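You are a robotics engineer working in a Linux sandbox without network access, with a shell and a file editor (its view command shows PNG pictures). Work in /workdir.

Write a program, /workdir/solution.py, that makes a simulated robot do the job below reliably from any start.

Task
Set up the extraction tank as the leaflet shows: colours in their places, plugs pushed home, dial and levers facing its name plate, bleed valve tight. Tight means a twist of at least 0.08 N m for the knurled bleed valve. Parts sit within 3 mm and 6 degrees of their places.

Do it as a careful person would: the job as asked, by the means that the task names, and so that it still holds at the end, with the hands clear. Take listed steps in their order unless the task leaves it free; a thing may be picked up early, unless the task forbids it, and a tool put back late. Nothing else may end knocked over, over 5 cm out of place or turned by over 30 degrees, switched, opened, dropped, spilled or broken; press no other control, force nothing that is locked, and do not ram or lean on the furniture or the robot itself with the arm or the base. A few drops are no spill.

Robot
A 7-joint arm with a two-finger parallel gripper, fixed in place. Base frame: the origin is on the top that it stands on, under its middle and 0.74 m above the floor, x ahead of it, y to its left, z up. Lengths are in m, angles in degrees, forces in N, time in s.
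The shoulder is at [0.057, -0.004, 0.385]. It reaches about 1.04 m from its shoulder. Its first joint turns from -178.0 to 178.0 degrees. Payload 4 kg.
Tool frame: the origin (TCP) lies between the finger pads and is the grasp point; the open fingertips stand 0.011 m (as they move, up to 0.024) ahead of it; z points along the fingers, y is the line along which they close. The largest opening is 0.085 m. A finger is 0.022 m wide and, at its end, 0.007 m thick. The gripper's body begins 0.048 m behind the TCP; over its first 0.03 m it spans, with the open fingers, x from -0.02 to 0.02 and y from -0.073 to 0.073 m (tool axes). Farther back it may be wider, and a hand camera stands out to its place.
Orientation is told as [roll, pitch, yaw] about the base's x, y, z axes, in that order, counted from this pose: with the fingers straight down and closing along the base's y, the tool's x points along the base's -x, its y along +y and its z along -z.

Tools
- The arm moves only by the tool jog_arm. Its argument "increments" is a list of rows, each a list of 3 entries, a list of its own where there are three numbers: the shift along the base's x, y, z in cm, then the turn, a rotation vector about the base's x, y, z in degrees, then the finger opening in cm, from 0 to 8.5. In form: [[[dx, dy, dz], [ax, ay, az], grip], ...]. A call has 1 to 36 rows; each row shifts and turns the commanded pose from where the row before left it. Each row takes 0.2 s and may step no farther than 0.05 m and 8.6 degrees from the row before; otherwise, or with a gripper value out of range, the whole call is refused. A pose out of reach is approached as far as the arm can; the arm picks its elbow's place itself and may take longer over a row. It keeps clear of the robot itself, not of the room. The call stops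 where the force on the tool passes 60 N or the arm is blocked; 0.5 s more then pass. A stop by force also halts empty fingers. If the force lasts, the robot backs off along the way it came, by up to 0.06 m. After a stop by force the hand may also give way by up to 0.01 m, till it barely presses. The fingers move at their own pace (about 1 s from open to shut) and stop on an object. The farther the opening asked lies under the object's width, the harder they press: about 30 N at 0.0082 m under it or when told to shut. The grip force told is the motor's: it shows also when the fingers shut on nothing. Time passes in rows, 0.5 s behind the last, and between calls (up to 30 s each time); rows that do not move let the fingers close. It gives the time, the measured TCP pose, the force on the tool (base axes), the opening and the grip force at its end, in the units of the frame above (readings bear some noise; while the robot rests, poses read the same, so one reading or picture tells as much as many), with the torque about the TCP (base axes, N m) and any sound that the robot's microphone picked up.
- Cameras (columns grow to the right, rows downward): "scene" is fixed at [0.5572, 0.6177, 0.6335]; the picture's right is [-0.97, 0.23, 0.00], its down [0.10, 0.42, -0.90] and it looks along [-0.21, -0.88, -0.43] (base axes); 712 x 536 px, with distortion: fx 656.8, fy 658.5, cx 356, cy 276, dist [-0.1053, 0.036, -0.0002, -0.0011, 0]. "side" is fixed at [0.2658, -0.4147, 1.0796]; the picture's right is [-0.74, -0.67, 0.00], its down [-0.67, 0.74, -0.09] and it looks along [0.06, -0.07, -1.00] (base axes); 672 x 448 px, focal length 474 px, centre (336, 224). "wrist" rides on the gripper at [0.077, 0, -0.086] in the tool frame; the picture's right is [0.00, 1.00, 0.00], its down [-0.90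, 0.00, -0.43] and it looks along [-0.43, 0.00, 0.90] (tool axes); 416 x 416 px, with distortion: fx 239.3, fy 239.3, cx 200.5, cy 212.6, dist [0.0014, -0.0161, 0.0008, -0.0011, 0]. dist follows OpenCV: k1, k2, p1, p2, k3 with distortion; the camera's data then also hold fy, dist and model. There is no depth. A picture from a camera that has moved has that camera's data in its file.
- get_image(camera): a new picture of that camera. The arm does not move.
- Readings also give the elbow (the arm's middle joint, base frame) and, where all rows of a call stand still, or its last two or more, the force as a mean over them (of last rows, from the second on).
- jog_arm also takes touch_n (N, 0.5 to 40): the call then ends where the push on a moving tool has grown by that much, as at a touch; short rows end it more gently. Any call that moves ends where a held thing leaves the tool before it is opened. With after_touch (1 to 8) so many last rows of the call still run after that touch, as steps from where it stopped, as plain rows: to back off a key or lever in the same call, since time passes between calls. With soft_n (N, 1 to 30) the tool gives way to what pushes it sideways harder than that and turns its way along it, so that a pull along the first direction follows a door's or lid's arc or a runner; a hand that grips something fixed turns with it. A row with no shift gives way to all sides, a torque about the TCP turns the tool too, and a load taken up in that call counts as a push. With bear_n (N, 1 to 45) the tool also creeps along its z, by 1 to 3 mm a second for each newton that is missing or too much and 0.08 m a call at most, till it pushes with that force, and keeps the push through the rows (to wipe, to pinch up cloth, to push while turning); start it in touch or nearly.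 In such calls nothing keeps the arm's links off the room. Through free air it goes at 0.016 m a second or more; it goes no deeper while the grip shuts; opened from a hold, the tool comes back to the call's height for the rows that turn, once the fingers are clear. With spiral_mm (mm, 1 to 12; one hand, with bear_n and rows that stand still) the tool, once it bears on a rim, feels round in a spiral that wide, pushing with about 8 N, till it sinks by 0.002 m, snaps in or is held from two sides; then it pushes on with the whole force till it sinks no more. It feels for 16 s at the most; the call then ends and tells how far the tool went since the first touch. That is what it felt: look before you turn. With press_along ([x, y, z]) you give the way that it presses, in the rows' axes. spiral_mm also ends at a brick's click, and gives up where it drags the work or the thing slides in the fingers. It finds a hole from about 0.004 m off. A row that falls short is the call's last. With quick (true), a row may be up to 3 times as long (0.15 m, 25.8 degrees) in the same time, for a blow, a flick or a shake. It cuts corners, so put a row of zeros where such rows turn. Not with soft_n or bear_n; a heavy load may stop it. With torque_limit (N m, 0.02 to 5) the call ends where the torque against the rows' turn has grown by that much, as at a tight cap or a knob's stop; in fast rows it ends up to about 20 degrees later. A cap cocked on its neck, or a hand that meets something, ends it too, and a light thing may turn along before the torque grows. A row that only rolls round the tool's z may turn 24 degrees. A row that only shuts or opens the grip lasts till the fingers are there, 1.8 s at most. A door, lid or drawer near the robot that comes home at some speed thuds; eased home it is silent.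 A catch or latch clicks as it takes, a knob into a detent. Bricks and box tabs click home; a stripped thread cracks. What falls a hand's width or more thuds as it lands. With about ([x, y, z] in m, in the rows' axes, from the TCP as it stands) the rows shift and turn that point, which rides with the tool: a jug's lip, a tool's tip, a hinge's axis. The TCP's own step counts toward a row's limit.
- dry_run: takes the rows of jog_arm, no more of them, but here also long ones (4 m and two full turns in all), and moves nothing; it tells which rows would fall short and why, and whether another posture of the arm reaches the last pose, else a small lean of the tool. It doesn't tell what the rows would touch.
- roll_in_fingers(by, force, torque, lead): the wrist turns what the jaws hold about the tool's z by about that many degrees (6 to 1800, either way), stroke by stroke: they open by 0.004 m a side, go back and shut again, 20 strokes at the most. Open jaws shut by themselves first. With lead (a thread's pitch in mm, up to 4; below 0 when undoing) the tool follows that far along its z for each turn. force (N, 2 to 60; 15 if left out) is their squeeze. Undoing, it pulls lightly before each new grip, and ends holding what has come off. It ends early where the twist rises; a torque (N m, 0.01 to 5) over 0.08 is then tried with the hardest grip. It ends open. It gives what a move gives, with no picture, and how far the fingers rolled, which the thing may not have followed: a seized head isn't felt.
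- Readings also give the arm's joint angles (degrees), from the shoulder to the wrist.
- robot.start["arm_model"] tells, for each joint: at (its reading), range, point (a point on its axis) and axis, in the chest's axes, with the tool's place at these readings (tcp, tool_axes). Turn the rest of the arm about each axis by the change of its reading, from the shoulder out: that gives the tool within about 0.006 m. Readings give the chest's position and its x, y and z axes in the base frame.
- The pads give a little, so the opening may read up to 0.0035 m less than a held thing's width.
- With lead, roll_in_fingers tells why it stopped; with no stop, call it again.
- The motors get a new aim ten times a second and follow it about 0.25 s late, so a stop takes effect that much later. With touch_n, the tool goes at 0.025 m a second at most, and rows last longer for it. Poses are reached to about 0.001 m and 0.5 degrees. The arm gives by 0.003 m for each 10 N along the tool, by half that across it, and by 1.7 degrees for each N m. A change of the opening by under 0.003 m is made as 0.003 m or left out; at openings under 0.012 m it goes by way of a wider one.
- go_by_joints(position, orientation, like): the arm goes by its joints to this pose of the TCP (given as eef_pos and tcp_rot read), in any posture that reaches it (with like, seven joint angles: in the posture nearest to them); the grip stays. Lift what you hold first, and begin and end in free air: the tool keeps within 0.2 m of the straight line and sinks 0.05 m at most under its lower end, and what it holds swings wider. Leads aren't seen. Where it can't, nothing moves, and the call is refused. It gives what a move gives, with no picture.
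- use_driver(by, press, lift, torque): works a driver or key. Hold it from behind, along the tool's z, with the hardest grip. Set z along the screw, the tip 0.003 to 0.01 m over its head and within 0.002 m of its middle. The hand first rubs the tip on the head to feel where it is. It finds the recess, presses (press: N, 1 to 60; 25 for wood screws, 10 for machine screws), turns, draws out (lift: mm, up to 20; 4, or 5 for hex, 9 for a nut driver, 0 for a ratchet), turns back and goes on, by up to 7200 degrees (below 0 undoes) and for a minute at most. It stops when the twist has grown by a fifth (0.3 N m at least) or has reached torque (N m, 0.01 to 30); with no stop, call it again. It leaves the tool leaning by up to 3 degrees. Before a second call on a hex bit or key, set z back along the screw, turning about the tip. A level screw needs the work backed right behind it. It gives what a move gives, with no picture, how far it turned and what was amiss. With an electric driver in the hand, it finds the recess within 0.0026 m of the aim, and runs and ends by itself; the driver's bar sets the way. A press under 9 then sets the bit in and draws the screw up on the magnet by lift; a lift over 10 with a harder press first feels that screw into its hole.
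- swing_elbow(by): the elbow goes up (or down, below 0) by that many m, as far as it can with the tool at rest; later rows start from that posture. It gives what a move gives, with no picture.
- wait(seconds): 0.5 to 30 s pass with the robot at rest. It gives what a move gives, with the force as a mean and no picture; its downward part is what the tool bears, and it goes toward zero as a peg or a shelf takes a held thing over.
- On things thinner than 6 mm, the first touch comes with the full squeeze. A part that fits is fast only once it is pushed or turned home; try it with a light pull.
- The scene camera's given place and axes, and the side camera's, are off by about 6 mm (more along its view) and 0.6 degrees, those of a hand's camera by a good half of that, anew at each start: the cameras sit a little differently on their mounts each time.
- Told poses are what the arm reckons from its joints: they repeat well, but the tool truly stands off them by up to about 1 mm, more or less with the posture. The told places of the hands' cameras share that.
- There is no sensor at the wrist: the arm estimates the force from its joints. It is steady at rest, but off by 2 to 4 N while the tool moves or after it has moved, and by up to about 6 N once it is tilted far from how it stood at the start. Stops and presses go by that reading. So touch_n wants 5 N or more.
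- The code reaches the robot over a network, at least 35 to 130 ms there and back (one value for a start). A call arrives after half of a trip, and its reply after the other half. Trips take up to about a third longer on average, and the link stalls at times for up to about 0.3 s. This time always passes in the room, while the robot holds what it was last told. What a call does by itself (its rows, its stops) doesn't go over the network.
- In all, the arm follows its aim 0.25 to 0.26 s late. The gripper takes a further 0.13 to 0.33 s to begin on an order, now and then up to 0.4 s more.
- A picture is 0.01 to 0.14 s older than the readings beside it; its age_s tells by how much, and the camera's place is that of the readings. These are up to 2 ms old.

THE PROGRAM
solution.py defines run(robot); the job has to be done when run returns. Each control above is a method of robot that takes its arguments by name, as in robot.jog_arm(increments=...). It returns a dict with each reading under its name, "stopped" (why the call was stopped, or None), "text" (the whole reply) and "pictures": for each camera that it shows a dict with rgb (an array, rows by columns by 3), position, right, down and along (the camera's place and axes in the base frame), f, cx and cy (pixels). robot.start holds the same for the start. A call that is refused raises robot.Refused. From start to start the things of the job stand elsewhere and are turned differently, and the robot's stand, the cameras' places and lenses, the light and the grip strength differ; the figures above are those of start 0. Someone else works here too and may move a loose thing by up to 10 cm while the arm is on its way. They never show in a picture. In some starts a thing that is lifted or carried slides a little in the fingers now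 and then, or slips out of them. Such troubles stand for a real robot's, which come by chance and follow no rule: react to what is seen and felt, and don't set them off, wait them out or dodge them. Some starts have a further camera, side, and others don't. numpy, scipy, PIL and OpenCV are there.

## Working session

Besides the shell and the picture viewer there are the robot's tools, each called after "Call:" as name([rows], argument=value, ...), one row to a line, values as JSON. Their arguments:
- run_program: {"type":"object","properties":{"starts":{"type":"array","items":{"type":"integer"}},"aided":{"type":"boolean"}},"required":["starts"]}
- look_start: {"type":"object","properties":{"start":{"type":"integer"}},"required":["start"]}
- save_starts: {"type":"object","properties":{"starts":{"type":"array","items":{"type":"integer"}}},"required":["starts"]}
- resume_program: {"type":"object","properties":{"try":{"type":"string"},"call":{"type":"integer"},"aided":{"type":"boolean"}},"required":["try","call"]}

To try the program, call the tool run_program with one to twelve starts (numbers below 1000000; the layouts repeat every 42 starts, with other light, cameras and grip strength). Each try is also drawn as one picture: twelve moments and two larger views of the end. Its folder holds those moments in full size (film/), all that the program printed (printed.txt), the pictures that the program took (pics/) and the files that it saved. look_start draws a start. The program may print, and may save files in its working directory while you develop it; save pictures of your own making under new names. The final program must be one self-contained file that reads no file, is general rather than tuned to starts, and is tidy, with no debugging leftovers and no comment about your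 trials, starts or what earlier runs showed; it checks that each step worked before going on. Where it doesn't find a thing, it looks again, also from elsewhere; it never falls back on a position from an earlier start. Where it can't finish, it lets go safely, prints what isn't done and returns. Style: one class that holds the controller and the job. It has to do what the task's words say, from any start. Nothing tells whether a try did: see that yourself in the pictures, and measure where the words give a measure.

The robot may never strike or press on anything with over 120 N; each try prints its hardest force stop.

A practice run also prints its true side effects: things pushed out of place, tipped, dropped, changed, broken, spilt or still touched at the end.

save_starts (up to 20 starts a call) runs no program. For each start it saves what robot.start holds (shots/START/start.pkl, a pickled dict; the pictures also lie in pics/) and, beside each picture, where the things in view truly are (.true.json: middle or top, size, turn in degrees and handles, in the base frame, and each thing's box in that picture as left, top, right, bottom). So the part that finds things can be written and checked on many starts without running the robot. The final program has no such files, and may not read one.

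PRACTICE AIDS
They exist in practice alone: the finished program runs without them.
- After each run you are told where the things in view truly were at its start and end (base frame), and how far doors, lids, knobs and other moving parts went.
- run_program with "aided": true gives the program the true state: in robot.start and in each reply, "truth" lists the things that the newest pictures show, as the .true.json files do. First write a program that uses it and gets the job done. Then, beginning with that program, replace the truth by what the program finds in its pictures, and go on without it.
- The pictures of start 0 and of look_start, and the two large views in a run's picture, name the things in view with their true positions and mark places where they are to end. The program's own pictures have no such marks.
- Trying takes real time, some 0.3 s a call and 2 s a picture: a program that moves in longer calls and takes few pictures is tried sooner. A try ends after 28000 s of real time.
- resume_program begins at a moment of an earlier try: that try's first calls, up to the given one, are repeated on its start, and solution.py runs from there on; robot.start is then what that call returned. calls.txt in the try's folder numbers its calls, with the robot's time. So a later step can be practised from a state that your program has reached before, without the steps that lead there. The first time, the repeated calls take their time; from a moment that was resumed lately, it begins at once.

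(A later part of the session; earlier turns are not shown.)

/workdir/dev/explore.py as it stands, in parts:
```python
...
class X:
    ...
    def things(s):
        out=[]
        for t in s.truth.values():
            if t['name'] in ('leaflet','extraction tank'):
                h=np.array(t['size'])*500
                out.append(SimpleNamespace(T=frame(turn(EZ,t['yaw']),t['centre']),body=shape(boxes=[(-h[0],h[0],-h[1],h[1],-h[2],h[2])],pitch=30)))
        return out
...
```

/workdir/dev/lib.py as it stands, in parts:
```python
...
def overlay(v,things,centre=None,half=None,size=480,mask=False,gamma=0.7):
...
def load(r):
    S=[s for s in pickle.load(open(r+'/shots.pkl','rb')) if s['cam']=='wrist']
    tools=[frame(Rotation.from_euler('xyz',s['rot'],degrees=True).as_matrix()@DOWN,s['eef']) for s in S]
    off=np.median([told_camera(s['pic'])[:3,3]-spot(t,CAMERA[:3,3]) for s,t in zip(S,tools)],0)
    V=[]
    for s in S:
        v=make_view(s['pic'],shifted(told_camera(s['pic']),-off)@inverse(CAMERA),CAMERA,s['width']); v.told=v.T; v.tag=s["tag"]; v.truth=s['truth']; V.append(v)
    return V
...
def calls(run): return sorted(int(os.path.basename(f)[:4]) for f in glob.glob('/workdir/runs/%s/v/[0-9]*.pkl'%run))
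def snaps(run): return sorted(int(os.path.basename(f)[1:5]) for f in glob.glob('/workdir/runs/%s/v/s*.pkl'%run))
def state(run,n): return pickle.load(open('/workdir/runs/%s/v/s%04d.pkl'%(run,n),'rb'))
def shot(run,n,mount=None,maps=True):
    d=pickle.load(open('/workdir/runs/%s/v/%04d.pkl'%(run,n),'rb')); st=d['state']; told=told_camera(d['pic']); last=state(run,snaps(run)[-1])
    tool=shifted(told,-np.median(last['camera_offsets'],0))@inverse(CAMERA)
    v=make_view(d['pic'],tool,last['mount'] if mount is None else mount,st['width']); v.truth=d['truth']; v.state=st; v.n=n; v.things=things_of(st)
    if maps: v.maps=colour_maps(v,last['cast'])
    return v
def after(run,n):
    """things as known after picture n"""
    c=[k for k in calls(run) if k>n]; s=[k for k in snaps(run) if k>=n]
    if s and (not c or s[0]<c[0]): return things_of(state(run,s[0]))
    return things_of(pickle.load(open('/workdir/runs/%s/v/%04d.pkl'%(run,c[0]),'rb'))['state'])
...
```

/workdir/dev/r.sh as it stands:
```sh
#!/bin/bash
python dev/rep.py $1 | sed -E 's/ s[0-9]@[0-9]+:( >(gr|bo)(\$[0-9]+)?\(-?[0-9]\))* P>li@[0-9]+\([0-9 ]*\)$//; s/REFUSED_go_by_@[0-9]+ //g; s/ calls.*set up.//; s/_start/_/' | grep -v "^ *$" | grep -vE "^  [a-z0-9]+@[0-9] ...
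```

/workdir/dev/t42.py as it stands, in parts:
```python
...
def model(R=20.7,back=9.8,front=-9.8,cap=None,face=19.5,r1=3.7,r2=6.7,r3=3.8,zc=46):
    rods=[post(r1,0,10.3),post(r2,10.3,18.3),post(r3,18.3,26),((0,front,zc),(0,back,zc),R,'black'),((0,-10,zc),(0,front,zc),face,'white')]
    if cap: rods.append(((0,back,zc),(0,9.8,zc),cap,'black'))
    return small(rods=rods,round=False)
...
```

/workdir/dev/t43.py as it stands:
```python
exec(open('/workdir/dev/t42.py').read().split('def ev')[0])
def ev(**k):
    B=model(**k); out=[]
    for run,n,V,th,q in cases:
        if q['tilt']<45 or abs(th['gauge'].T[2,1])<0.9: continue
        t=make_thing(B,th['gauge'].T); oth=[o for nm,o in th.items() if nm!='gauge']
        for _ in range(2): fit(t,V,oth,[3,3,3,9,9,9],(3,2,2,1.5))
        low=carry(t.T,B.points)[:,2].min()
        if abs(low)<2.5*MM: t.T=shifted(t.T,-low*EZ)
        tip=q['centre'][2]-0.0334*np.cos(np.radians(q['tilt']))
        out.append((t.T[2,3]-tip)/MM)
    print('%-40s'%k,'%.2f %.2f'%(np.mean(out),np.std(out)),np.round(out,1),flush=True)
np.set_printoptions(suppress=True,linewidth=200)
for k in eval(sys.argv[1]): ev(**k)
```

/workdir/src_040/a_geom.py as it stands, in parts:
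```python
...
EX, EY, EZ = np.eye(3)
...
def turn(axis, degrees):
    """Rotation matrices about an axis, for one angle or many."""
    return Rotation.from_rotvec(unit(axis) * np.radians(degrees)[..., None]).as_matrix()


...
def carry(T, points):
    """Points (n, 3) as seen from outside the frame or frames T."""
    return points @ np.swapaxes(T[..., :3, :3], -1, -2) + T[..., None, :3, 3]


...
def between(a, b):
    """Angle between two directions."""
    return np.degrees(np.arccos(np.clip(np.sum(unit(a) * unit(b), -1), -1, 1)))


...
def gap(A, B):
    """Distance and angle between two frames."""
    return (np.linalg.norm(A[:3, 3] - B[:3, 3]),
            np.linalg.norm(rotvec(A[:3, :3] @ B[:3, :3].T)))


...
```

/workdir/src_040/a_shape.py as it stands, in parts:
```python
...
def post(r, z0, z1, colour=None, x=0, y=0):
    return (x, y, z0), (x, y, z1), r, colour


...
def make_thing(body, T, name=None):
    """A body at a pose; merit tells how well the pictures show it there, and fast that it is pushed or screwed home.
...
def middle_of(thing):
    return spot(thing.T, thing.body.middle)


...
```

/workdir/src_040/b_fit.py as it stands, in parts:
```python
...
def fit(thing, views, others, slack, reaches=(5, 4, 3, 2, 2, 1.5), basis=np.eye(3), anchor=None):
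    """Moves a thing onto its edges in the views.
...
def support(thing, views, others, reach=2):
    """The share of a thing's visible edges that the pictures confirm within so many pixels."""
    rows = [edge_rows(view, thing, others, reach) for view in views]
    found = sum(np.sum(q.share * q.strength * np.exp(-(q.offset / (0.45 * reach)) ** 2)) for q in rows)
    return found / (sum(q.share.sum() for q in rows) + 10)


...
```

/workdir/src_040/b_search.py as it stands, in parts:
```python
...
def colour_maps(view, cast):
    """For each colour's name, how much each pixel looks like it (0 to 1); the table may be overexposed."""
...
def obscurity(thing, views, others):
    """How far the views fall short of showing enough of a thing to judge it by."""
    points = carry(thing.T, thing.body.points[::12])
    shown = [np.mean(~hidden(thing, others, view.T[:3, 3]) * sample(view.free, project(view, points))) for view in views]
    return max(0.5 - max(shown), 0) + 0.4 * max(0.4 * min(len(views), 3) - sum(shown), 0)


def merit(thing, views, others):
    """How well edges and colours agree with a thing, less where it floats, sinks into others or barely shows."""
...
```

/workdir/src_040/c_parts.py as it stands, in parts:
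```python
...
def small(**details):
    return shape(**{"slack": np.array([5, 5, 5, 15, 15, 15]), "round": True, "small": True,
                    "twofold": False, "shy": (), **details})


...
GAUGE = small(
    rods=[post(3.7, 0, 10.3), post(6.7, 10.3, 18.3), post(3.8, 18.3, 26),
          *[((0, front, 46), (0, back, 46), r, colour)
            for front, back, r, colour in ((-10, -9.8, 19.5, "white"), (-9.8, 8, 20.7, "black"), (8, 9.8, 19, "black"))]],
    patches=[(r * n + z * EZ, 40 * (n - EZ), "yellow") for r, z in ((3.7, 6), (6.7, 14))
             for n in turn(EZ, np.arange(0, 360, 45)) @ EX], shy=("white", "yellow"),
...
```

Call:
run_program(starts=[170,171,173,174,176,177,178,180,182,183,184,195])

```text
start 170: the program ran to its end; ended at 1423 s after 703 calls; force stops 0; side effects: none; picture: runs/040_start170/film.png
truly, at the start (base frame, m): extraction tank middle [0.585, 0.349, 0.036], turned 91.0 degrees; white tube rack middle [0.831, 0.437, 0.021], turned -178.0 degrees; teal tank lid middle [0.814, 0.29, 0.021], turned 1.0 degrees; red collection tube middle [0.374, 0.209, 0.025], turned -39.0 degrees; yellow collection tube middle [0.214, 0.207, 0.025], turned -128.0 degrees; blue collection tube middle [0.306, 0.225, 0.025], turned -5.0 degrees; vacuum gauge middle [0.373, 0.486, 0.014], turned -117.0 degrees; knurled bleed valve middle [0.28, 0.44, 0.024], turned 180.0 degrees; white stopcock middle [0.37, 0.374, 0.029], turned 0.0 degrees; red sorbent cartridge middle [0.278, 0.297, 0.046], turned -52.0 degrees; white stopcock middle [0.261, 0.491, 0.006], turned -153.0 degrees; yellow sorbent cartridge middle [0.37, 0.327, 0.047], turned 180.0 degrees; white stopcock middle [0.22, 0.286, 0.008], turned -137.0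 degrees; blue sorbent cartridge middle [0.202, 0.409, 0.01], turned -155.0 degrees; leaflet middle [0.501, -0.037, 0.133], turned 165.0 degrees; cartridge board middle [0.32, 0.355, 0.012], turned -180.0 degrees
truly, at the end (base frame, m): extraction tank middle [0.585, 0.349, 0.036], turned 91.0 degrees; white tube rack middle [0.584, 0.35, 0.025], turned 91.0 degrees; teal tank lid middle [0.585, 0.35, 0.08], turned 91.0 degrees; red collection tube middle [0.584, 0.304, 0.039], turned -39.0 degrees; yellow collection tube middle [0.584, 0.351, 0.039], turned -155.0 degrees; blue collection tube middle [0.583, 0.396, 0.039], turned -6.0 degrees; vacuum gauge middle [0.554, 0.283, 0.118], turned 91.0 degrees; knurled bleed valve middle [0.551, 0.415, 0.099], turned 177.0 degrees; white stopcock middle [0.59, 0.396, 0.104], turned 91.0 degrees; red sorbent cartridge middle [0.586, 0.304, 0.148], turned -142.0 degrees; white stopcock middle [0.592, 0.304, 0.104], turned 92.0 degrees; yellow sorbent cartridge middle [0.585, 0.35, 0.148], turned 175.0 degrees; white stopcock middle [0.591, 0.35, 0.104], turned 91.0 degrees; blue sorbent cartridge middle [0.585, 0.396, 0.148], turned 68.0 degrees; cartridge board middle [0.321, 0.355, 0.012], turned 180.0 degrees; lid board middle [0.776, 0.335, 0.003], turned -173.0 degrees
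The extraction tank is set up.

start 171: the program ran to its end; ended at 1457 s after 648 calls; force stops 0; side effects: none; picture: runs/040_start171/film.png
truly, at the start (base frame, m): extraction tank middle [0.646, -0.218, 0.036], turned 44.0 degrees; white tube rack middle [0.87, -0.332, 0.021], turned -170.0 degrees; teal tank lid middle [0.755, -0.433, 0.021], turned 147.0 degrees; red collection tube middle [0.337, -0.027, 0.009], turned -136.0 degrees; yellow collection tube middle [0.317, -0.07, 0.025], turned 96.0 degrees; blue collection tube middle [0.412, 0.039, 0.025], turned -149.0 degrees; vacuum gauge middle [0.566, -0.014, 0.043], turned 135.0 degrees; knurled bleed valve middle [0.509, 0.043, 0.024], turned 135.0 degrees; white stopcock middle [0.526, -0.067, 0.029], turned -45.0 degrees; red sorbent cartridge middle [0.366, 0.009, 0.01], turned 143.0 degrees; white stopcock middle [0.491, -0.032, 0.029], turned -45.0 degrees; yellow sorbent cartridge middle [0.492, 0.109, 0.014], turned -176.0 degrees; white stopcock middle [0.439, 0.068, 0.006], turned -121.0 degrees; blue sorbent cartridge middle [0.375, -0.152, 0.01], turned 107.0 degrees; leaflet middle [0.342, -0.437, 0.133], turned 148.0 degrees; cartridge board middle [0.477, -0.046, 0.012], turned 135.0 degrees
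truly, at the end (base frame, m): extraction tank middle [0.646, -0.218, 0.036], turned 44.0 degrees; white tube rack middle [0.645, -0.218, 0.025], turned -136.0 degrees; teal tank lid middle [0.647, -0.218, 0.08], turned 43.0 degrees; red collection tube middle [0.612, -0.25, 0.039], turned -73.0 degrees; yellow collection tube middle [0.645, -0.218, 0.039], turned 113.0 degrees; blue collection tube middle [0.678, -0.187, 0.039], turned -146.0 degrees; vacuum gauge middle [0.576, -0.24, 0.118], turned 44.0 degrees; knurled bleed valve middle [0.672, -0.149, 0.099], turned 133.0 degrees; white stopcock middle [0.684, -0.191, 0.104], turned 44.0 degrees; red sorbent cartridge middle [0.613, -0.25, 0.148], turned 125.0 degrees; white stopcock middle [0.651, -0.222, 0.104], turned 44.0 degrees; yellow sorbent cartridge middle [0.647, -0.218, 0.148], turned 51.0 degrees; white stopcock middle [0.617, -0.254, 0.104], turned 43.0 degrees; blue sorbent cartridge middle [0.68, -0.186, 0.148], turned 83.0 degrees; lid board middle [0.785, -0.387, 0.003], turned 147.0 degrees; leaflet middle [0.342, -0.437, 0.133], turned 148.0 degrees
The extraction tank is set up.

start 173: the program ran to its end; ended at 1588 s after 751 calls; force stops 0; side effects: none; picture: runs/040_start173/film.png
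truly, at the start (base frame, m): extraction tank middle [0.737, -0.154, 0.036], turned 45.0 degrees; white tube rack middle [0.945, -0.354, 0.021], turned -40.0 degrees; teal tank lid middle [0.799, -0.392, 0.021], turned 131.0 degrees; red collection tube middle [0.453, -0.071, 0.031], turned 135.0 degrees; yellow collection tube middle [0.418, -0.099, 0.025], turned -142.0 degrees; blue collection tube middle [0.446, -0.152, 0.025], turned 59.0 degrees; vacuum gauge middle [0.631, 0.066, 0.013], turned 28.0 degrees; knurled bleed valve middle [0.544, 0.078, 0.024], turned 135.0 degrees; white stopcock middle [0.377, -0.009, 0.008], turned 170.0 degrees; red sorbent cartridge middle [0.35, -0.065, 0.012], turned 165.0 degrees; white stopcock middle [0.512, 0.13, 0.007], turned -172.0 degrees; yellow sorbent cartridge middle [0.528, -0.066, 0.047], turned 135.0 degrees; white stopcock middle [0.407, 0.028, 0.006], turned -124.0 degrees; blue sorbent cartridge middle [0.44, 0.104, 0.01], turned -45.0 degrees; cartridge board middle [0.513, -0.01, 0.012], turned 135.0 degrees
truly, at the end (base frame, m): extraction tank middle [0.737, -0.154, 0.036], turned 45.0 degrees; white tube rack middle [0.738, -0.155, 0.025], turned 45.0 degrees; teal tank lid middle [0.737, -0.155, 0.08], turned 45.0 degrees; red collection tube middle [0.706, -0.188, 0.039], turned 138.0 degrees; yellow collection tube middle [0.738, -0.156, 0.039], turned -143.0 degrees; blue collection tube middle [0.771, -0.123, 0.039], turned 61.0 degrees; vacuum gauge middle [0.667, -0.178, 0.118], turned 44.0 degrees; knurled bleed valve middle [0.761, -0.085, 0.099], turned 135.0 degrees; white stopcock middle [0.774, -0.126, 0.104], turned 46.0 degrees; red sorbent cartridge middle [0.705, -0.186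, 0.148], turned -136.0 degrees; white stopcock middle [0.741, -0.159, 0.104], turned 44.0 degrees; yellow sorbent cartridge middle [0.737, -0.155, 0.148], turned 137.0 degrees; white stopcock middle [0.709, -0.191, 0.104], turned 46.0 degrees; blue sorbent cartridge middle [0.77, -0.123, 0.147], turned -81.0 degrees; cartridge board middle [0.513, -0.011, 0.012], turned 135.0 degrees; lid board middle [0.841, -0.357, 0.003], turned 131.0 degrees
The extraction tank is set up.

start 174: the program ran to its end; ended at 1220 s after 394 calls; force stops 0; side effects: none; picture: runs/040_start174/film.png
truly, at the start (base frame, m): extraction tank middle [0.674, -0.149, 0.036], turned -94.0 degrees; white tube rack middle [0.857, -0.331, 0.021], turned 127.0 degrees; teal tank lid middle [0.782, -0.459, 0.021], turned 154.0 degrees; red collection tube middle [0.409, -0.189, 0.009], turned -44.0 degrees; yellow collection tube middle [0.598, 0.018, 0.025], turned 112.0 degrees; blue collection tube middle [0.453, -0.141, 0.031], turned 135.0 degrees; vacuum gauge middle [0.347, -0.107, 0.014], turned 27.0 degrees; knurled bleed valve middle [0.509, 0.043, 0.024], turned 135.0 degrees; white stopcock middle [0.526, -0.067, 0.029], turned -45.0 degrees; red sorbent cartridge middle [0.31, -0.071, 0.01], turned -5.0 degrees; white stopcock middle [0.492, 0.092, 0.011], turned -174.0 degrees; yellow sorbent cartridge middle [0.343, 0.007, 0.01], turned -19.0 degrees; white stopcock middle [0.466, -0.116, 0.027], turned -130.0 degrees; blue sorbent cartridge middle [0.388, 0.048, 0.01], turned -35.0 degrees; cartridge board middle [0.477, -0.046, 0.012], turned 135.0 degrees
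truly, at the end (base frame, m): extraction tank middle [0.674, -0.149, 0.036], turned -94.0 degrees; white tube rack middle [0.674, -0.149, 0.025], turned 86.0 degrees; teal tank lid middle [0.674, -0.149, 0.08], turned -94.0 degrees; red collection tube middle [0.677, -0.103, 0.039], turned -9.0 degrees; yellow collection tube middle [0.675, -0.149, 0.039], turned 115.0 degrees; blue collection tube middle [0.672, -0.195, 0.039], turned 163.0 degrees; vacuum gauge middle [0.347, -0.108, 0.014], turned 27.0 degrees; knurled bleed valve middle [0.509, 0.042, 0.024], turned 135.0 degrees; white stopcock middle [0.526, -0.068, 0.029], turned -45.0 degrees; red sorbent cartridge middle [0.31, -0.071, 0.01], turned -5.0 degrees; white stopcock middle [0.491, 0.091, 0.011], turned -173.0 degrees; yellow sorbent cartridge middle [0.343, 0.007, 0.01], turned -19.0 degrees; white stopcock middle [0.467, -0.117, 0.027], turned -130.0 degrees; blue sorbent cartridge middle [0.388, 0.048, 0.01], turned -35.0 degrees; cartridge board middle [0.477, -0.046, 0.012], turned 135.0 degrees; leaflet middle [0.395, -0.446, 0.133], turned 131.0 degrees
Not done: the gauge isn't in its place; not fitted: red cartridge, yellow cartridge, blue cartridge, gauge, valve, stopcock 1, stopcock 2, stopcock 3.

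start 176: the program ran to its end; ended at 1587 s after 824 calls; force stops 0; side effects: none; picture: runs/040_start176/film.png
truly, at the start (base frame, m): extraction tank middle [0.666, -0.164, 0.036], turned -15.0 degrees; white tube rack middle [0.896, -0.294, 0.021], turned 143.0 degrees; teal tank lid middle [0.797, -0.39, 0.021], turned 146.0 degrees; red collection tube middle [0.456, 0.101, 0.009], turned -136.0 degrees; yellow collection tube middle [0.353, -0.061, 0.025], turned -137.0 degrees; blue collection tube middle [0.488, -0.106, 0.031], turned 135.0 degrees; vacuum gauge middle [0.643, 0.054, 0.013], turned 41.0 degrees; knurled bleed valve middle [0.544, 0.078, 0.024], turned 135.0 degrees; white stopcock middle [0.594, 0.102, 0.006], turned -125.0 degrees; red sorbent cartridge middle [0.368, 0.013, 0.01], turned 174.0 degrees; white stopcock middle [0.412, -0.096, 0.011], turned -155.0 degrees; yellow sorbent cartridge middle [0.47, -0.05, 0.046], turned -16.0 degrees; white stopcock middle [0.507, 0.116, 0.007], turned -140.0 degrees; blue sorbent cartridge middle [0.439, -0.138, 0.01], turned -128.0 degrees; cartridge board middle [0.513, -0.01, 0.012], turned 135.0 degrees; leaflet middle [0.438, -0.338, 0.133], turned 133.0 degrees
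truly, at the end (base frame, m): extraction tank middle [0.666, -0.164, 0.036], turned -15.0 degrees; white tube rack middle [0.666, -0.162, 0.025], turned 165.0 degrees; teal tank lid middle [0.667, -0.163, 0.08], turned -15.0 degrees; red collection tube middle [0.622, -0.15, 0.039], turned 155.0 degrees; yellow collection tube middle [0.666, -0.162, 0.039], turned -139.0 degrees; blue collection tube middle [0.711, -0.175, 0.039], turned 134.0 degrees; vacuum gauge middle [0.612, -0.114, 0.118], turned -16.0 degrees; knurled bleed valve middle [0.739, -0.149, 0.099], turned 135.0 degrees; white stopcock middle [0.665, -0.169, 0.104], turned -16.0 degrees; red sorbent cartridge middle [0.623, -0.151, 0.148], turned 169.0 degrees; white stopcock middle [0.71, -0.181, 0.104], turned -15.0 degrees; yellow sorbent cartridge middle [0.667, -0.163, 0.148], turned -8.0 degrees; white stopcock middle [0.621, -0.156, 0.104], turned -15.0 degrees; blue sorbent cartridge middle [0.712, -0.175, 0.148], turned 59.0 degrees; leaflet middle [0.438, -0.338, 0.133], turned 133.0 degrees; cartridge board middle [0.513, -0.01, 0.012], turned 135.0 degrees
The extraction tank is set up.

start 177: the program ran to its end; ended at 1454 s after 691 calls; force stops 0; side effects: none; picture: runs/040_start177/film.png
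truly, at the start (base frame, m): extraction tank middle [0.59, 0.363, 0.036], turned -113.0 degrees; white tube rack middle [0.91, 0.401, 0.021], turned 4.0 degrees; teal tank lid middle [0.848, 0.223, 0.021], turned 168.0 degrees; red collection tube middle [0.262, 0.406, 0.025], turned 10.0 degrees; yellow collection tube middle [0.263, 0.445, 0.025], turned -84.0 degrees; blue collection tube middle [0.287, 0.266, 0.031], turned 86.0 degrees; vacuum gauge middle [0.41, 0.39, 0.043], turned -180.0 degrees; knurled bleed valve middle [0.33, 0.39, 0.024], turned -180.0 degrees; white stopcock middle [0.266, 0.359, 0.006], turned 21.0 degrees; red sorbent cartridge middle [0.258, 0.295, 0.01], turned -123.0 degrees; white stopcock middle [0.401, 0.429, 0.008], turned 98.0 degrees; yellow sorbent cartridge middle [0.256, 0.229, 0.01], turned 34.0 degrees; white stopcock middle [0.256, 0.172, 0.006], turned -164.0 degrees; blue sorbent cartridge middle [0.421, 0.148, 0.01], turned -94.0 degrees; cartridge board middle [0.37, 0.305, 0.012], turned -180.0 degrees
truly, at the end (base frame, m): extraction tank middle [0.59, 0.363, 0.036], turned -113.0 degrees; white tube rack middle [0.589, 0.363, 0.025], turned 67.0 degrees; teal tank lid middle [0.59, 0.364, 0.08], turned -113.0 degrees; red collection tube middle [0.607, 0.405, 0.039], turned 17.0 degrees; yellow collection tube middle [0.589, 0.363, 0.039], turned -80.0 degrees; blue collection tube middle [0.571, 0.321, 0.039], turned 90.0 degrees; vacuum gauge middle [0.647, 0.412, 0.118], turned -113.0 degrees; knurled bleed valve middle [0.595, 0.29, 0.099], turned -171.0 degrees; white stopcock middle [0.603, 0.408, 0.104], turned -113.0 degrees; red sorbent cartridge middle [0.608, 0.406, 0.148], turned 73.0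 degrees; white stopcock middle [0.567, 0.324, 0.103], turned -113.0 degrees; yellow sorbent cartridge middle [0.591, 0.364, 0.148], turned 90.0 degrees; white stopcock middle [0.585, 0.366, 0.104], turned -112.0 degrees; blue sorbent cartridge middle [0.572, 0.322, 0.148], turned 152.0 degrees; cartridge board middle [0.369, 0.301, 0.012], turned 179.0 degrees; leaflet middle [0.504, -0.03, 0.133], turned 179.0 degrees
The extraction tank is set up.

start 178: the program ran to its end; ended at 1579 s after 737 calls; force stops 0; side effects: none; picture: runs/040_start178/film.png
truly, at the start (base frame, m): extraction tank middle [0.588, -0.205, 0.036], turned 6.0 degrees; white tube rack middle [0.834, -0.315, 0.021], turned 130.0 degrees; teal tank lid middle [0.742, -0.392, 0.021], turned 130.0 degrees; red collection tube middle [0.385, 0.08, 0.025], turned 138.0 degrees; yellow collection tube middle [0.346, -0.035, 0.031], turned 135.0 degrees; blue collection tube middle [0.345, -0.127, 0.009], turned -43.0 degrees; vacuum gauge middle [0.575, 0.046, 0.014], turned 50.0 degrees; knurled bleed valve middle [0.474, 0.078, 0.024], turned 135.0 degrees; white stopcock middle [0.491, -0.032, 0.029], turned -45.0 degrees; red sorbent cartridge middle [0.317, 0.087, 0.01], turned 135.0 degrees; white stopcock middle [0.412, 0.114, 0.006], turned 78.0 degrees; yellow sorbent cartridge middle [0.264, -0.052, 0.01], turned -11.0 degrees; white stopcock middle [0.385, -0.137, 0.008], turned -105.0 degrees; blue sorbent cartridge middle [0.319, -0.1, 0.01], turned -36.0 degrees; cartridge board middle [0.442, -0.01, 0.012], turned 135.0 degrees
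truly, at the end (base frame, m): extraction tank middle [0.588, -0.205, 0.036], turned 6.0 degrees; white tube rack middle [0.588, -0.204, 0.025], turned 6.0 degrees; teal tank lid middle [0.588, -0.204, 0.08], turned 6.0 degrees; red collection tube middle [0.542, -0.209, 0.039], turned 144.0 degrees; yellow collection tube middle [0.588, -0.204, 0.039], turned 133.0 degrees; blue collection tube middle [0.634, -0.199, 0.039], turned -47.0 degrees; vacuum gauge middle [0.519, -0.178, 0.118], turned 6.0 degrees; knurled bleed valve middle [0.65, -0.164, 0.099], turned 135.0 degrees; white stopcock middle [0.589, -0.21, 0.104], turned 7.0 degrees; red sorbent cartridge middle [0.54, -0.209, 0.148], turned -120.0 degrees; white stopcock middle [0.543, -0.215, 0.104], turned 7.0 degrees; yellow sorbent cartridge middle [0.588, -0.204, 0.148], turned -46.0 degrees; white stopcock middle [0.634, -0.205, 0.103], turned 6.0 degrees; blue sorbent cartridge middle [0.634, -0.2, 0.148], turned 69.0 degrees; leaflet middle [0.267, -0.378, 0.133], turned 138.0 degrees; lid board middle [0.784, -0.357, 0.003], turned 130.0 degrees
The extraction tank is set up.

start 180: the program ran to its end; ended at 1608 s after 814 calls; force stops 0; side effects: none; picture: runs/040_start180/film.png
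truly, at the start (base frame, m): extraction tank middle [0.62, -0.236, 0.036], turned -8.0 degrees; white tube rack middle [0.843, -0.349, 0.021], turned 131.0 degrees; teal tank lid middle [0.752, -0.428, 0.021], turned 131.0 degrees; red collection tube middle [0.276, -0.129, 0.009], turned -55.0 degrees; yellow collection tube middle [0.272, -0.11, 0.025], turned 24.0 degrees; blue collection tube middle [0.417, -0.177, 0.031], turned 135.0 degrees; vacuum gauge middle [0.36, -0.084, 0.041], turned 156.0 degrees; knurled bleed valve middle [0.474, 0.007, 0.024], turned 135.0 degrees; white stopcock middle [0.373, -0.008, 0.006], turned 139.0 degrees; red sorbent cartridge middle [0.376, -0.224, 0.012], turned 175.0 degrees; white stopcock middle [0.434, 0.056, 0.006], turned 155.0 degrees; yellow sorbent cartridge middle [0.458, -0.136, 0.047], turned 135.0 degrees; white stopcock middle [0.468, 0.087, 0.006], turned -52.0 degrees; blue sorbent cartridge middle [0.321, -0.183, 0.01], turned -151.0 degrees; leaflet middle [0.335, -0.439, 0.133], turned 137.0 degrees; cartridge board middle [0.442, -0.081, 0.012], turned 135.0 degrees
truly, at the end (base frame, m): extraction tank middle [0.621, -0.236, 0.036], turned -8.0 degrees; white tube rack middle [0.62, -0.236, 0.025], turned 173.0 degrees; teal tank lid middle [0.621, -0.235, 0.08], turned -8.0 degrees; red collection tube middle [0.575, -0.231, 0.039], turned 127.0 degrees; yellow collection tube middle [0.621, -0.236, 0.039], turned -45.0 degrees; blue collection tube middle [0.667, -0.243, 0.039], turned 140.0 degrees; vacuum gauge middle [0.56, -0.194, 0.118], turned -7.0 degrees; knurled bleed valve middle [0.691, -0.211, 0.099], turned 145.0 degrees; white stopcock middle [0.575, -0.235, 0.104], turned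 -7.0 degrees; red sorbent cartridge middle [0.576, -0.229, 0.147], turned -120.0 degrees; white stopcock middle [0.62, -0.241, 0.104], turned -8.0 degrees; yellow sorbent cartridge middle [0.621, -0.235, 0.147], turned 143.0 degrees; white stopcock middle [0.666, -0.247, 0.104], turned -7.0 degrees; blue sorbent cartridge middle [0.667, -0.241, 0.147], turned -9.0 degrees; leaflet middle [0.335, -0.439, 0.133], turned 137.0 degrees; lid board middle [0.794, -0.392, 0.003], turned 131.0 degrees
The extraction tank is set up.

start 182: the program ran to its end; ended at 1526 s after 736 calls; force stops 0; side effects: none; picture: runs/040_start182/film.png
truly, at the start (base frame, m): extraction tank middle [0.661, -0.129, 0.036], turned 66.0 degrees; white tube rack middle [0.822, -0.284, 0.021], turned 44.0 degrees; teal tank lid middle [0.723, -0.425, 0.021], turned 128.0 degrees; red collection tube middle [0.382, -0.071, 0.031], turned 135.0 degrees; yellow collection tube middle [0.437, 0.121, 0.025], turned 20.0 degrees; blue collection tube middle [0.417, -0.106, 0.031], turned 135.0 degrees; vacuum gauge middle [0.571, 0.05, 0.012], turned -179.0 degrees; knurled bleed valve middle [0.474, 0.078, 0.024], turned 135.0 degrees; white stopcock middle [0.398, 0.078, 0.007], turned -133.0 degrees; red sorbent cartridge middle [0.298, -0.058, 0.014], turned -39.0 degrees; white stopcock middle [0.456, 0.003, 0.029], turned -45.0 degrees; yellow sorbent cartridge middle [0.333, 0.041, 0.01], turned 138.0 degrees; white stopcock middle [0.354, -0.113, 0.006], turned -129.0 degrees; blue sorbent cartridge middle [0.422, -0.03, 0.047], turned 135.0 degrees; leaflet middle [0.335, -0.363, 0.133], turned 125.0 degrees; cartridge board middle [0.442, -0.01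, 0.012], turned 135.0 degrees
truly, at the end (base frame, m): extraction tank middle [0.661, -0.129, 0.036], turned 66.0 degrees; white tube rack middle [0.66, -0.129, 0.025], turned 66.0 degrees; teal tank lid middle [0.662, -0.129, 0.08], turned 66.0 degrees; red collection tube middle [0.642, -0.17, 0.039], turned 126.0 degrees; yellow collection tube middle [0.661, -0.129, 0.039], turned 22.0 degrees; blue collection tube middle [0.68, -0.086, 0.039], turned 132.0 degrees; vacuum gauge middle [0.605, -0.175, 0.118], turned 66.0 degrees; knurled bleed valve middle [0.659, -0.055, 0.099], turned 136.0 degrees; white stopcock middle [0.649, -0.173, 0.104], turned 67.0 degrees; red sorbent cartridge middle [0.644, -0.171, 0.148], turned 81.0 degrees; white stopcock middle [0.686, -0.089, 0.104], turned 65.0 degrees; yellow sorbent cartridge middle [0.662, -0.129, 0.148], turned 168.0 degrees; white stopcock middle [0.667, -0.131, 0.104], turned 66.0 degrees; blue sorbent cartridge middle [0.681, -0.087, 0.148], turned 131.0 degrees; cartridge board middle [0.442, -0.011, 0.012], turned 135.0 degrees; lid board middle [0.748, -0.347, 0.003], turned 134.0 degrees
The extraction tank is set up.

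start 183: the program ran to its end; ended at 1367 s after 694 calls; force stops 0; side effects: none; picture: runs/040_start183/film.png
truly, at the start (base frame, m): extraction tank middle [0.575, -0.115, 0.036], turned 154.0 degrees; white tube rack middle [0.797, -0.267, 0.021], turned 131.0 degrees; teal tank lid middle [0.728, -0.407, 0.021], turned 38.0 degrees; red collection tube middle [0.414, 0.169, 0.025], turned 73.0 degrees; yellow collection tube middle [0.325, -0.045, 0.009], turned -44.0 degrees; blue collection tube middle [0.283, 0.043, 0.025], turned 159.0 degrees; vacuum gauge middle [0.53, 0.092, 0.043], turned 135.0 degrees; knurled bleed valve middle [0.474, 0.149, 0.024], turned 135.0 degrees; white stopcock middle [0.546, 0.135, 0.01], turned 56.0 degrees; red sorbent cartridge middle [0.303, 0.0, 0.01], turned -114.0 degrees; white stopcock middle [0.388, -0.058, 0.008], turned -135.0 degrees; yellow sorbent cartridge middle [0.3, 0.129, 0.01], turned -46.0 degrees; white stopcock middle [0.404, 0.024, 0.028], turned 155.0 degrees; blue sorbent cartridge middle [0.476, 0.209, 0.014], turned -35.0 degrees; cartridge board middle [0.442, 0.06, 0.012], turned 135.0 degrees
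truly, at the end (base frame, m): extraction tank middle [0.576, -0.115, 0.036], turned 154.0 degrees; white tube rack middle [0.576, -0.115, 0.025], turned 154.0 degrees; teal tank lid middle [0.575, -0.115, 0.08], turned 154.0 degrees; red collection tube middle [0.618, -0.135, 0.039], turned 76.0 degrees; yellow collection tube middle [0.577, -0.115, 0.039], turned -4.0 degrees; blue collection tube middle [0.535, -0.095, 0.039], turned 130.0 degrees; vacuum gauge middle [0.62, -0.173, 0.118], turned 154.0 degrees; knurled bleed valve middle [0.501, -0.116, 0.099], turned 145.0 degrees; white stopcock middle [0.578, -0.109, 0.104], turned 154.0 degrees; red sorbent cartridge middle [0.617, -0.135, 0.148], turned 33.0 degrees; white stopcock middle [0.536, -0.089, 0.104], turned 154.0 degrees; yellow sorbent cartridge middle [0.575, -0.115, 0.148], turned -91.0 degrees; white stopcock middle [0.619, -0.13, 0.104], turned 153.0 degrees; blue sorbent cartridge middle [0.534, -0.095, 0.148], turned -105.0 degrees; cartridge board middle [0.442, 0.06, 0.012], turned 135.0 degrees; leaflet middle [0.333, -0.312, 0.133], turned 119.0 degrees
The extraction tank is set up.

start 184: the program ran to its end; ended at 1511 s after 681 calls; force stops 0; side effects: none; picture: runs/040_start184/film.png
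truly, at the start (base frame, m): extraction tank middle [0.532, -0.238, 0.036], turned 58.0 degrees; white tube rack middle [0.819, -0.379, 0.021], turned 124.0 degrees; teal tank lid middle [0.756, -0.513, 0.021], turned -57.0 degrees; red collection tube middle [0.277, -0.098, 0.025], turned 3.0 degrees; yellow collection tube middle [0.337, -0.158, 0.025], turned -132.0 degrees; blue collection tube middle [0.362, -0.216, 0.009], turned 132.0 degrees; vacuum gauge middle [0.53, -0.049, 0.043], turned 135.0 degrees; knurled bleed valve middle [0.474, 0.007, 0.024], turned 135.0 degrees; white stopcock middle [0.395, 0.019, 0.006], turned -51.0 degrees; red sorbent cartridge middle [0.295, -0.069, 0.01], turned 175.0 degrees; white stopcock middle [0.413, 0.05, 0.006], turned 84.0 degrees; yellow sorbent cartridge middle [0.331, -0.02, 0.01], turned 139.0 degrees; white stopcock middle [0.42, -0.032, 0.029], turned -45.0 degrees; blue sorbent cartridge middle [0.345, -0.107, 0.042], turned 97.0 degrees
truly, at the end (base frame, m): extraction tank middle [0.532, -0.239, 0.036], turned 58.0 degrees; white tube rack middle [0.532, -0.237, 0.025], turned 58.0 degrees; teal tank lid middle [0.533, -0.238, 0.08], turned 58.0 degrees; red collection tube middle [0.507, -0.276, 0.039], turned 17.0 degrees; yellow collection tube middle [0.531, -0.237, 0.039], turned -136.0 degrees; blue collection tube middle [0.557, -0.199, 0.039], turned -168.0 degrees; vacuum gauge middle [0.47, -0.277, 0.118], turned 58.0 degrees; knurled bleed valve middle [0.539, -0.165, 0.099], turned 139.0 degrees; white stopcock middle [0.538, -0.241, 0.104], turned 59.0 degrees; red sorbent cartridge middle [0.508, -0.278, 0.148], turned -51.0 degrees; white stopcock middle [0.514, -0.281, 0.104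], turned 58.0 degrees; yellow sorbent cartridge middle [0.533, -0.238, 0.148], turned -47.0 degrees; white stopcock middle [0.562, -0.202, 0.104], turned 58.0 degrees; blue sorbent cartridge middle [0.557, -0.199, 0.148], turned 111.0 degrees; cartridge board middle [0.441, -0.082, 0.012], turned 135.0 degrees; lid board middle [0.765, -0.415, 0.003], turned 124.0 degrees
The extraction tank is set up.

start 195: the program ran to its end; ended at 1361 s after 650 calls; force stops 0; side effects: none; picture: runs/040_start195/film.png
truly, at the start (base frame, m): extraction tank middle [0.599, 0.251, 0.036], turned -175.0 degrees; white tube rack middle [0.835, 0.38, 0.021], turned 178.0 degrees; teal tank lid middle [0.893, 0.267, 0.021], turned 177.0 degrees; red collection tube middle [0.273, 0.176, 0.025], turned -104.0 degrees; yellow collection tube middle [0.36, 0.155, 0.025], turned 94.0 degrees; blue collection tube middle [0.275, 0.24, 0.025], turned -41.0 degrees; vacuum gauge middle [0.41, 0.39, 0.043], turned -180.0 degrees; knurled bleed valve middle [0.33, 0.39, 0.024], turned 180.0 degrees; white stopcock middle [0.275, 0.4, 0.008], turned 141.0 degrees; red sorbent cartridge middle [0.338, 0.247, 0.046], turned 94.0 degrees; white stopcock middle [0.37, 0.324, 0.029], turned 0.0 degrees; yellow sorbent cartridge middle [0.42, 0.277, 0.047], turned 180.0 degrees; white stopcock middle [0.265, 0.298, 0.006], turned 161.0 degrees; blue sorbent cartridge middle [0.407, 0.168, 0.013], turned -56.0 degrees; leaflet middle [0.552, -0.077, 0.133], turned 175.0 degrees
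truly, at the end (base frame, m): extraction tank middle [0.612, 0.174, 0.036], turned -175.0 degrees; white tube rack middle [0.611, 0.175, 0.025], turned -175.0 degrees; teal tank lid middle [0.612, 0.174, 0.08], turned -175.0 degrees; red collection tube middle [0.657, 0.179, 0.039], turned -118.0 degrees; yellow collection tube middle [0.612, 0.174, 0.039], turned 99.0 degrees; blue collection tube middle [0.566, 0.17, 0.039], turned -46.0 degrees; vacuum gauge middle [0.681, 0.147, 0.118], turned -175.0 degrees; knurled bleed valve middle [0.549, 0.135, 0.099], turned -174.0 degrees; white stopcock middle [0.612, 0.18, 0.104], turned -175.0 degrees; red sorbent cartridge middle [0.658, 0.178, 0.148], turned 101.0 degrees; white stopcock middle [0.566, 0.176, 0.104], turned -175.0 degrees; yellow sorbent cartridge middle [0.612, 0.174, 0.148], turned 177.0 degrees; white stopcock middle [0.658, 0.184, 0.104], turned -175.0 degrees; blue sorbent cartridge middle [0.567, 0.17, 0.148], turned 110.0 degrees; cartridge board middle [0.37, 0.303, 0.012], turned 180.0 degrees; leaflet middle [0.552, -0.077, 0.133], turned 175.0 degrees
The extraction tank is set up.
```

```bash
cd /workdir; dev/r.sh 040; grep -l "hardest press" runs/040*/log.txt; awk '/install gauge/,0' runs/040_start174/log.txt | grep -v "^    " | grep -v "search.*False\|touch_up" | cut -c1-140 | head -90
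```

```text
040_170 701
  rtu@83: P>ra@127(23 25 25 24 0)
040_171 647
  lid@204: LEFT@217 HUNT_lid@221 >ta(0)
  s1@326: OFF_342_[-15.5@340 LEFT@342 HUNT_stopcock_@346 LEFT@397 HUNT_stopcock_@401 P>li@444(8 9 9 8 6 6)
040_173 750
  rack@28: OFF_44_[_1.9_0@43 >gr(-0) >ta(-0)
  s3@504: >rca:bo(-3) >gr$52(0) >bo(-2) P>li@631(8 9 6)
040_174 394 calls 1220s Not done: the gauge isn't in its place; not fitted: red cartridge, yellow cartri
  lid@234: OFF_250_[_62.2@249 LEFT@250 HUNT_lid@254 >ta(-0)
  gauge@294: NOTAKE@289 NOTAKE@289 NOTAKE@289 NOTAKE@289 NOTAKE@289 NOTAKE@289 NOTAKE@289 NOTAKE@289 NOTAKE@289 NOTAKE@289 NOTAKE@289 NOTAKE@289 NOTAKE@289 NOTAKE@289
040_176 823
  ytu@120: P>ra@160(23 24 23 -0)
  lid@198: OFF_212_[-1.9_@211 >gr(-0) >ta(0)
  s3@521: >bca:bo(-2) >gr$73(0) >gr(-0) >bo$45(-2) P>li@696(8 9 7)
040_177 687
  rack@25: OFF_39_[_0.5_1@38 >gr(-2) >ta(-0)
040_178 736
  gauge@231: NOTAKE@227 OFF_256_[-38._@255 LEFT@256 HUNT_gauge@260 >li(1)
  s1@343: HUNT_stopcock_@355 shove_True@355 NOTAKE@383 >gr(0) >bo(-2) >li(7)
040_180 813
  rtu@83: >gr(-0) TRAVEL_FAILED@111 NOTAKE@111 >bo(-3) >ra(0)
  gauge@274: P>li@309(10 1)
040_182 735
  rack@28: HUNT_rack@42 shove_True@42 >gr(-0) >ta(-0)
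  s1@332: >gr(0) MISS>bo@374() >bo(-2) P>li@433(7 7 7)
040_183 693
  lid@180: HUNT_lid@194 shove_True@194 >ta(1)
040_184 680
  ytu@120: P>ra@163(23 23 23 -0)
040_195 649
  survey: HUNT_tank@1
SNAP 294 install gauge cpu 210
SNAP 294 locate gauge cpu 210
  confirm 299 gauge 2 True 0.79 
  confirm 299 red cartridge 2 True 0.88 
 choose gauge  -> board cost 37.8 w41.4 pick45 place47 cam+ tip [-0.   2.  44.6]
  confirm 302 gauge 3 True 0.80 
 take False
SNAP 302 locate gauge cpu 230
  confirm 307 gauge 2 True 0.79 
  confirm 307 red cartridge 2 True 0.89 
 choose gauge  -> board cost 38.5 w41.4 pick45 place48 cam+ tip [-0.   2.  44.6]
  confirm 309 gauge 3 True 0.78 
 take False
SNAP 309 locate gauge cpu 251
  confirm 314 gauge 2 True 0.77 
  confirm 314 red cartridge 2 True 0.90 
 choose gauge  -> board cost 38.1 w41.4 pick45 place47 cam+ tip [ 0.   2.  44.6]
  confirm 316 gauge 3 True 0.76 
 take False
SNAP 316 locate gauge cpu 275
  confirm 321 gauge 2 True 0.77 
  confirm 321 red cartridge 2 True 0.89 
 choose gauge  -> board cost 37.9 w41.4 pick45 place47 cam+ tip [-0.   2.  44.6]
  confirm 323 gauge 3 True 0.79 
 take False
SNAP 323 locate gauge cpu 300
  confirm 328 gauge 2 True 0.79 
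  confirm 328 red cartridge 2 True 0.89 
 choose gauge  -> board cost 38.3 w41.4 pick45 place48 cam+ tip [ 0.   2.  44.7]
  confirm 330 gauge 3 True 0.78 
 take False
SNAP 330 locate gauge cpu 325
  confirm 335 gauge 2 True 0.78 
  confirm 335 red cartridge 2 True 0.89 
 choose gauge  -> board cost 38.2 w41.4 pick45 place47 cam+ tip [ 0.   2.  44.6]
  confirm 337 gauge 3 True 0.79 
 take False
SNAP 337 locate gauge cpu 348
  confirm 342 gauge 2 True 0.78 
  confirm 342 red cartridge 2 True 0.89 
 choose gauge  -> board cost 38.2 w41.4 pick45 place47 cam+ tip [ 0.   2.  44.6]
  confirm 344 gauge 3 True 0.79 
 take False
SNAP 344 locate gauge cpu 372
  confirm 349 gauge 2 True 0.80 
  confirm 349 red cartridge 2 True 0.88 
 choose gauge  -> board cost 38.0 w41.4 pick45 place47 cam+ tip [-0.   2.  44.6]
  confirm 351 gauge 3 True 0.80 
 take False
SNAP 351 locate gauge cpu 395
  confirm 356 gauge 2 True 0.77 
  confirm 356 red cartridge 2 True 0.88 
 choose gauge  -> board cost 38.1 w41.4 pick45 place47 cam+ tip [-0.   2.  44.6]
  confirm 358 gauge 3 True 0.77 
 take False
SNAP 358 locate gauge cpu 422
  confirm 363 gauge 2 True 0.80 
  confirm 363 red cartridge 2 True 0.88 
 choose gauge  -> board cost 38.3 w41.4 pick45 place47 cam+ tip [ 0.   2.  44.6]
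  confirm 365 gauge 3 True 0.80 
 take False
SNAP 365 locate gauge cpu 449
  confirm 370 gauge 2 True 0.76 
  confirm 370 red cartridge 2 True 0.88 
 choose gauge  -> board cost 37.9 w41.4 pick45 place47 cam+ tip [-0.   2.  44.6]
  confirm 372 gauge 3 True 0.78 
 take False
SNAP 372 locate gauge cpu 472
  confirm 377 gauge 2 True 0.78 
  confirm 377 red cartridge 2 True 0.89 
 choose gauge  -> board cost 38.0 w41.4 pick45 place48 cam+ tip [ 0.   2.  44.7]
  confirm 379 gauge 3 True 0.78 
 take False
SNAP 379 locate gauge cpu 495
  confirm 384 gauge 2 True 0.79 
  confirm 384 red cartridge 2 True 0.90 
 choose gauge  -> board cost 38.1 w41.4 pick45 place47 cam+ tip [ 0.   2.  44.6]
  confirm 386 gauge 3 True 0.79 
 take False
SNAP 386 locate gauge cpu 519
  confirm 391 gauge 2 True 0.80 
  confirm 391 red cartridge 2 True 0.89 
 choose gauge  -> board cost 37.9 w41.4 pick45 place47 cam+ tip [ 0.   2.  44.6]
  confirm 393 gauge 3 True 0.80 
 take False
Traceback (most recent call last):
  File "solution.py", line 2315, in g
  File "solution.py", line 2164, in assemble
  File "solution.py", line 2257, in g
  File "solution.py", line 2143, in install
```

```bash
cd /workdir; cat > dev/t45.py <<'E'
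exec(open('/workdir/dev/lib2.py').read())
run='040_start174'; ims=[]
for n in (302,309):
    cs=[c for c in calls(run) if c<=n][-3:]; V=[shot(run,c) for c in cs]; a=V[-1].things['gauge']; th=after(run,n); t=th['gauge']; oth=[o for k,o in th.items() if k!='gauge']
    print(cs,gap(a.T,t.T),[(round(merit(t,[v],oth),2),round(support(t,[v],oth),2),round(obscurity(t,[v],oth),2)) for v in V],between(t.T[:3,2],EZ),carry(t.T,t.body.points)[:,2].min())
    ims.append(np.hstack([overlay(v,[t],middle_of(t),70,400,gamma=0.8) for v in V]))
cv2.imwrite('viz/a.png',np.vstack(ims))
E
OMP_NUM_THREADS=1 python dev/t45.py
```

```text
[297, 299, 302] (np.float64(0.00014354310346315912), np.float64(1.0783384703800252)) [(np.float64(0.66), np.float64(0.41), 0.0), (np.float64(0.67), np.float64(0.52), 0.0), (np.float64(0.42), np.float64(0.23), 0.0)] 91.30823196433144 0.0
[305, 307, 309] (np.float64(0.0002832873666180855), np.float64(1.2250195665790782)) [(np.float64(0.68), np.float64(0.42), 0.0), (np.float64(0.7), np.float64(0.48), 0.0), (np.float64(0.44), np.float64(0.25), 0.0)] 92.40073722631304 0.0
```

View /workdir/viz/a.png

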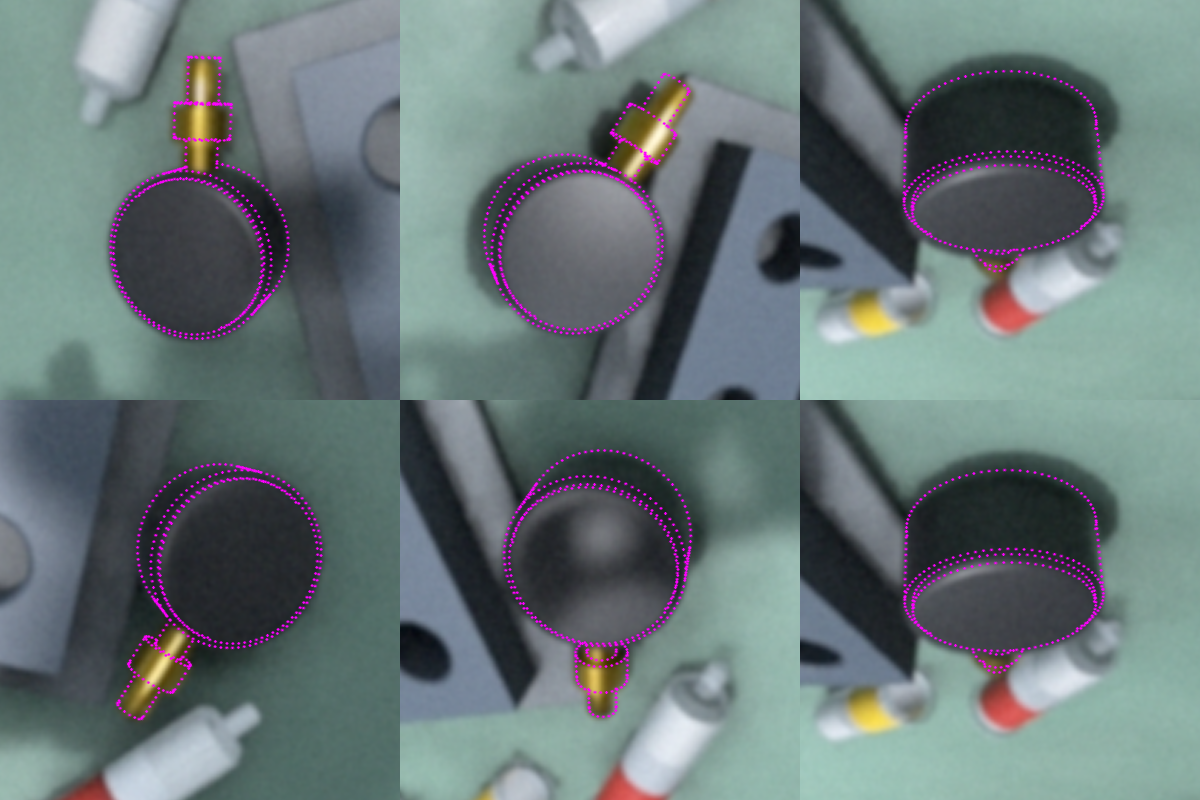

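```bash
cd /workdir; sed -i 's/rods.append(((0,back,zc)/rods.append(((0,capfrom,zc)/; s/zc=46):/zc=46,capfrom=0):/' dev/t42.py; OMP_NUM_THREADS=1 python dev/t43.py "[dict(back=8,cap=19,capfrom=8),dict(back=8,cap=19,capfrom=5),dict(back=8,cap=19.3,capfrom=5),dict(back=7.5,cap=19,capfrom=5),dict(back=7.5,cap=19.4,capfrom=5)]"
cat > dev/t44.py <<'E'
exec(open('/workdir/dev/lib2.py').read())
cases=pickle.load(open('/tmp/gcases.pkl','rb'))
run='040_start174'
for run,n in (('040_start174',302),('040_start174',309)):
    cs=[c for c in calls(run) if c<=n][-3:]; V=[shot(run,c) for c in cs]; cases.append((run,n,V,V[-1].things,dict(tilt=90)))
for run,n,V,th,q in cases:
    last=state(run,snaps(run)[-1])
    for v in V: v.maps=colour_maps(v,last['cast'])
def variant(discs):
    d={k:getattr(GAUGE,k) for k in ('shy','mark','heights','foot','berths','berth_depth','round','rests','holds')}
    return small(rods=[post(3.7, 0, 10.3), post(6.7, 10.3, 18.3), post(3.8, 18.3, 26)]+[((0,a,46),(0,b,46),r,c) for a,b,r,c in discs],patches=[(r * n + z * EZ, 40 * (n - EZ), "yellow") for r, z in ((3.7, 6), (6.7, 14)) for n in turn(EZ, np.arange(0, 360, 45)) @ EX],**d)
F=(-10,-9.8,19.5,'white')
for discs in ([F,(-9.8,9.8,20.7,'black')],[F,(-9.8,8,20.7,'black'),(8,9.8,19,'black')],[F,(-9.8,8,20.7,'black'),(5,9.8,19,'black')]):
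    B=variant(discs); out={0:[],1:[]}
    for run,n,V,th,q in cases:
        t=make_thing(B,th['gauge'].T); oth=[o for nm,o in th.items() if nm!='gauge']
        fit(t,V,oth,[3,3,3,9,9,9]); out[q['tilt']>45].append([merit(t,V,oth),merit(t,V[:2],oth),merit(t,V[2:],oth)])
    for k in out: print(k,np.round(np.percentile(out[k],[0,10,50],axis=0).T,2).tolist())
    print(np.round(out[1][-2:],2).tolist())
E
OMP_NUM_THREADS=1 python dev/t44.py
```

```text
{'back': 8, 'cap': 19, 'capfrom': 8}     0.08 0.69 [ 0.5 -0.  -1.6 -0.1 -0.1 -0.2  0.9  0.3  0.1 -0.6  0.4 -0.  -0.5  0.1  0.4 -0.3  2.2 -0.2  0.4  0.4  0.4 -0.8 -0.1  1.1 -0.2 -0.4]
{'back': 8, 'cap': 19, 'capfrom': 5}     0.73 0.88 [ 1.4  0.2 -1.2  0.3  1.7  0.3  1.3  0.4  1.8 -0.1  0.5  1.2 -0.2  1.3  1.5  0.5  3.  -0.1  1.2  0.1  0.7  0.4 -0.   2.1  1.3 -0.3]
{'back': 8, 'cap': 19.3, 'capfrom': 5}   0.82 1.05 [ 2.  -0.1 -1.   0.3  1.8  0.9  1.   0.1  1.2 -0.1  0.2  1.1  0.4  1.8  1.7  0.8  4.5 -0.2  1.7  0.1  0.5  0.3  0.3  1.3  0.9 -0.3]
{'back': 7.5, 'cap': 19, 'capfrom': 5}   0.50 0.81 [ 0.9  0.  -1.4 -0.   1.1 -0.1  1.2  0.3  2.1 -0.3  0.3  0.4 -0.3  1.   1.3  0.3  1.9 -0.   1.1  0.1  0.5  0.  -0.1  2.1  0.9 -0.2]
{'back': 7.5, 'cap': 19.4, 'capfrom': 5} 0.57 1.00 [ 2.  -0.2 -0.9 -0.1  1.   0.6  0.3 -0.   1.1 -0.3  0.   0.5  0.2  1.7  1.3  0.9  3.8 -0.2  1.9 -0.   0.6 -1.   0.5  1.4  0.3 -0.1]
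0 [[0.89, 0.92, 0.97], [0.84, 0.85, 0.9], [0.84, 0.85, 0.96]]
1 [[0.62, 0.78, 0.89], [0.64, 0.75, 0.89], [0.49, 0.64, 0.77]]
[[0.78, 0.75, 0.77], [0.81, 0.78, 0.8]]
0 [[0.77, 0.93, 0.97], [0.74, 0.91, 0.94], [0.75, 0.78, 0.87]]
1 [[0.71, 0.77, 0.85], [0.72, 0.77, 0.86], [0.55, 0.69, 0.77]]
[[0.79, 0.79, 0.71], [0.78, 0.78, 0.7]]
0 [[0.81, 0.95, 0.99], [0.75, 0.91, 0.95], [0.79, 0.84, 0.91]]
1 [[0.68, 0.75, 0.86], [0.67, 0.75, 0.85], [0.62, 0.66, 0.77]]
[[0.76, 0.75, 0.7], [0.78, 0.78, 0.68]]
```

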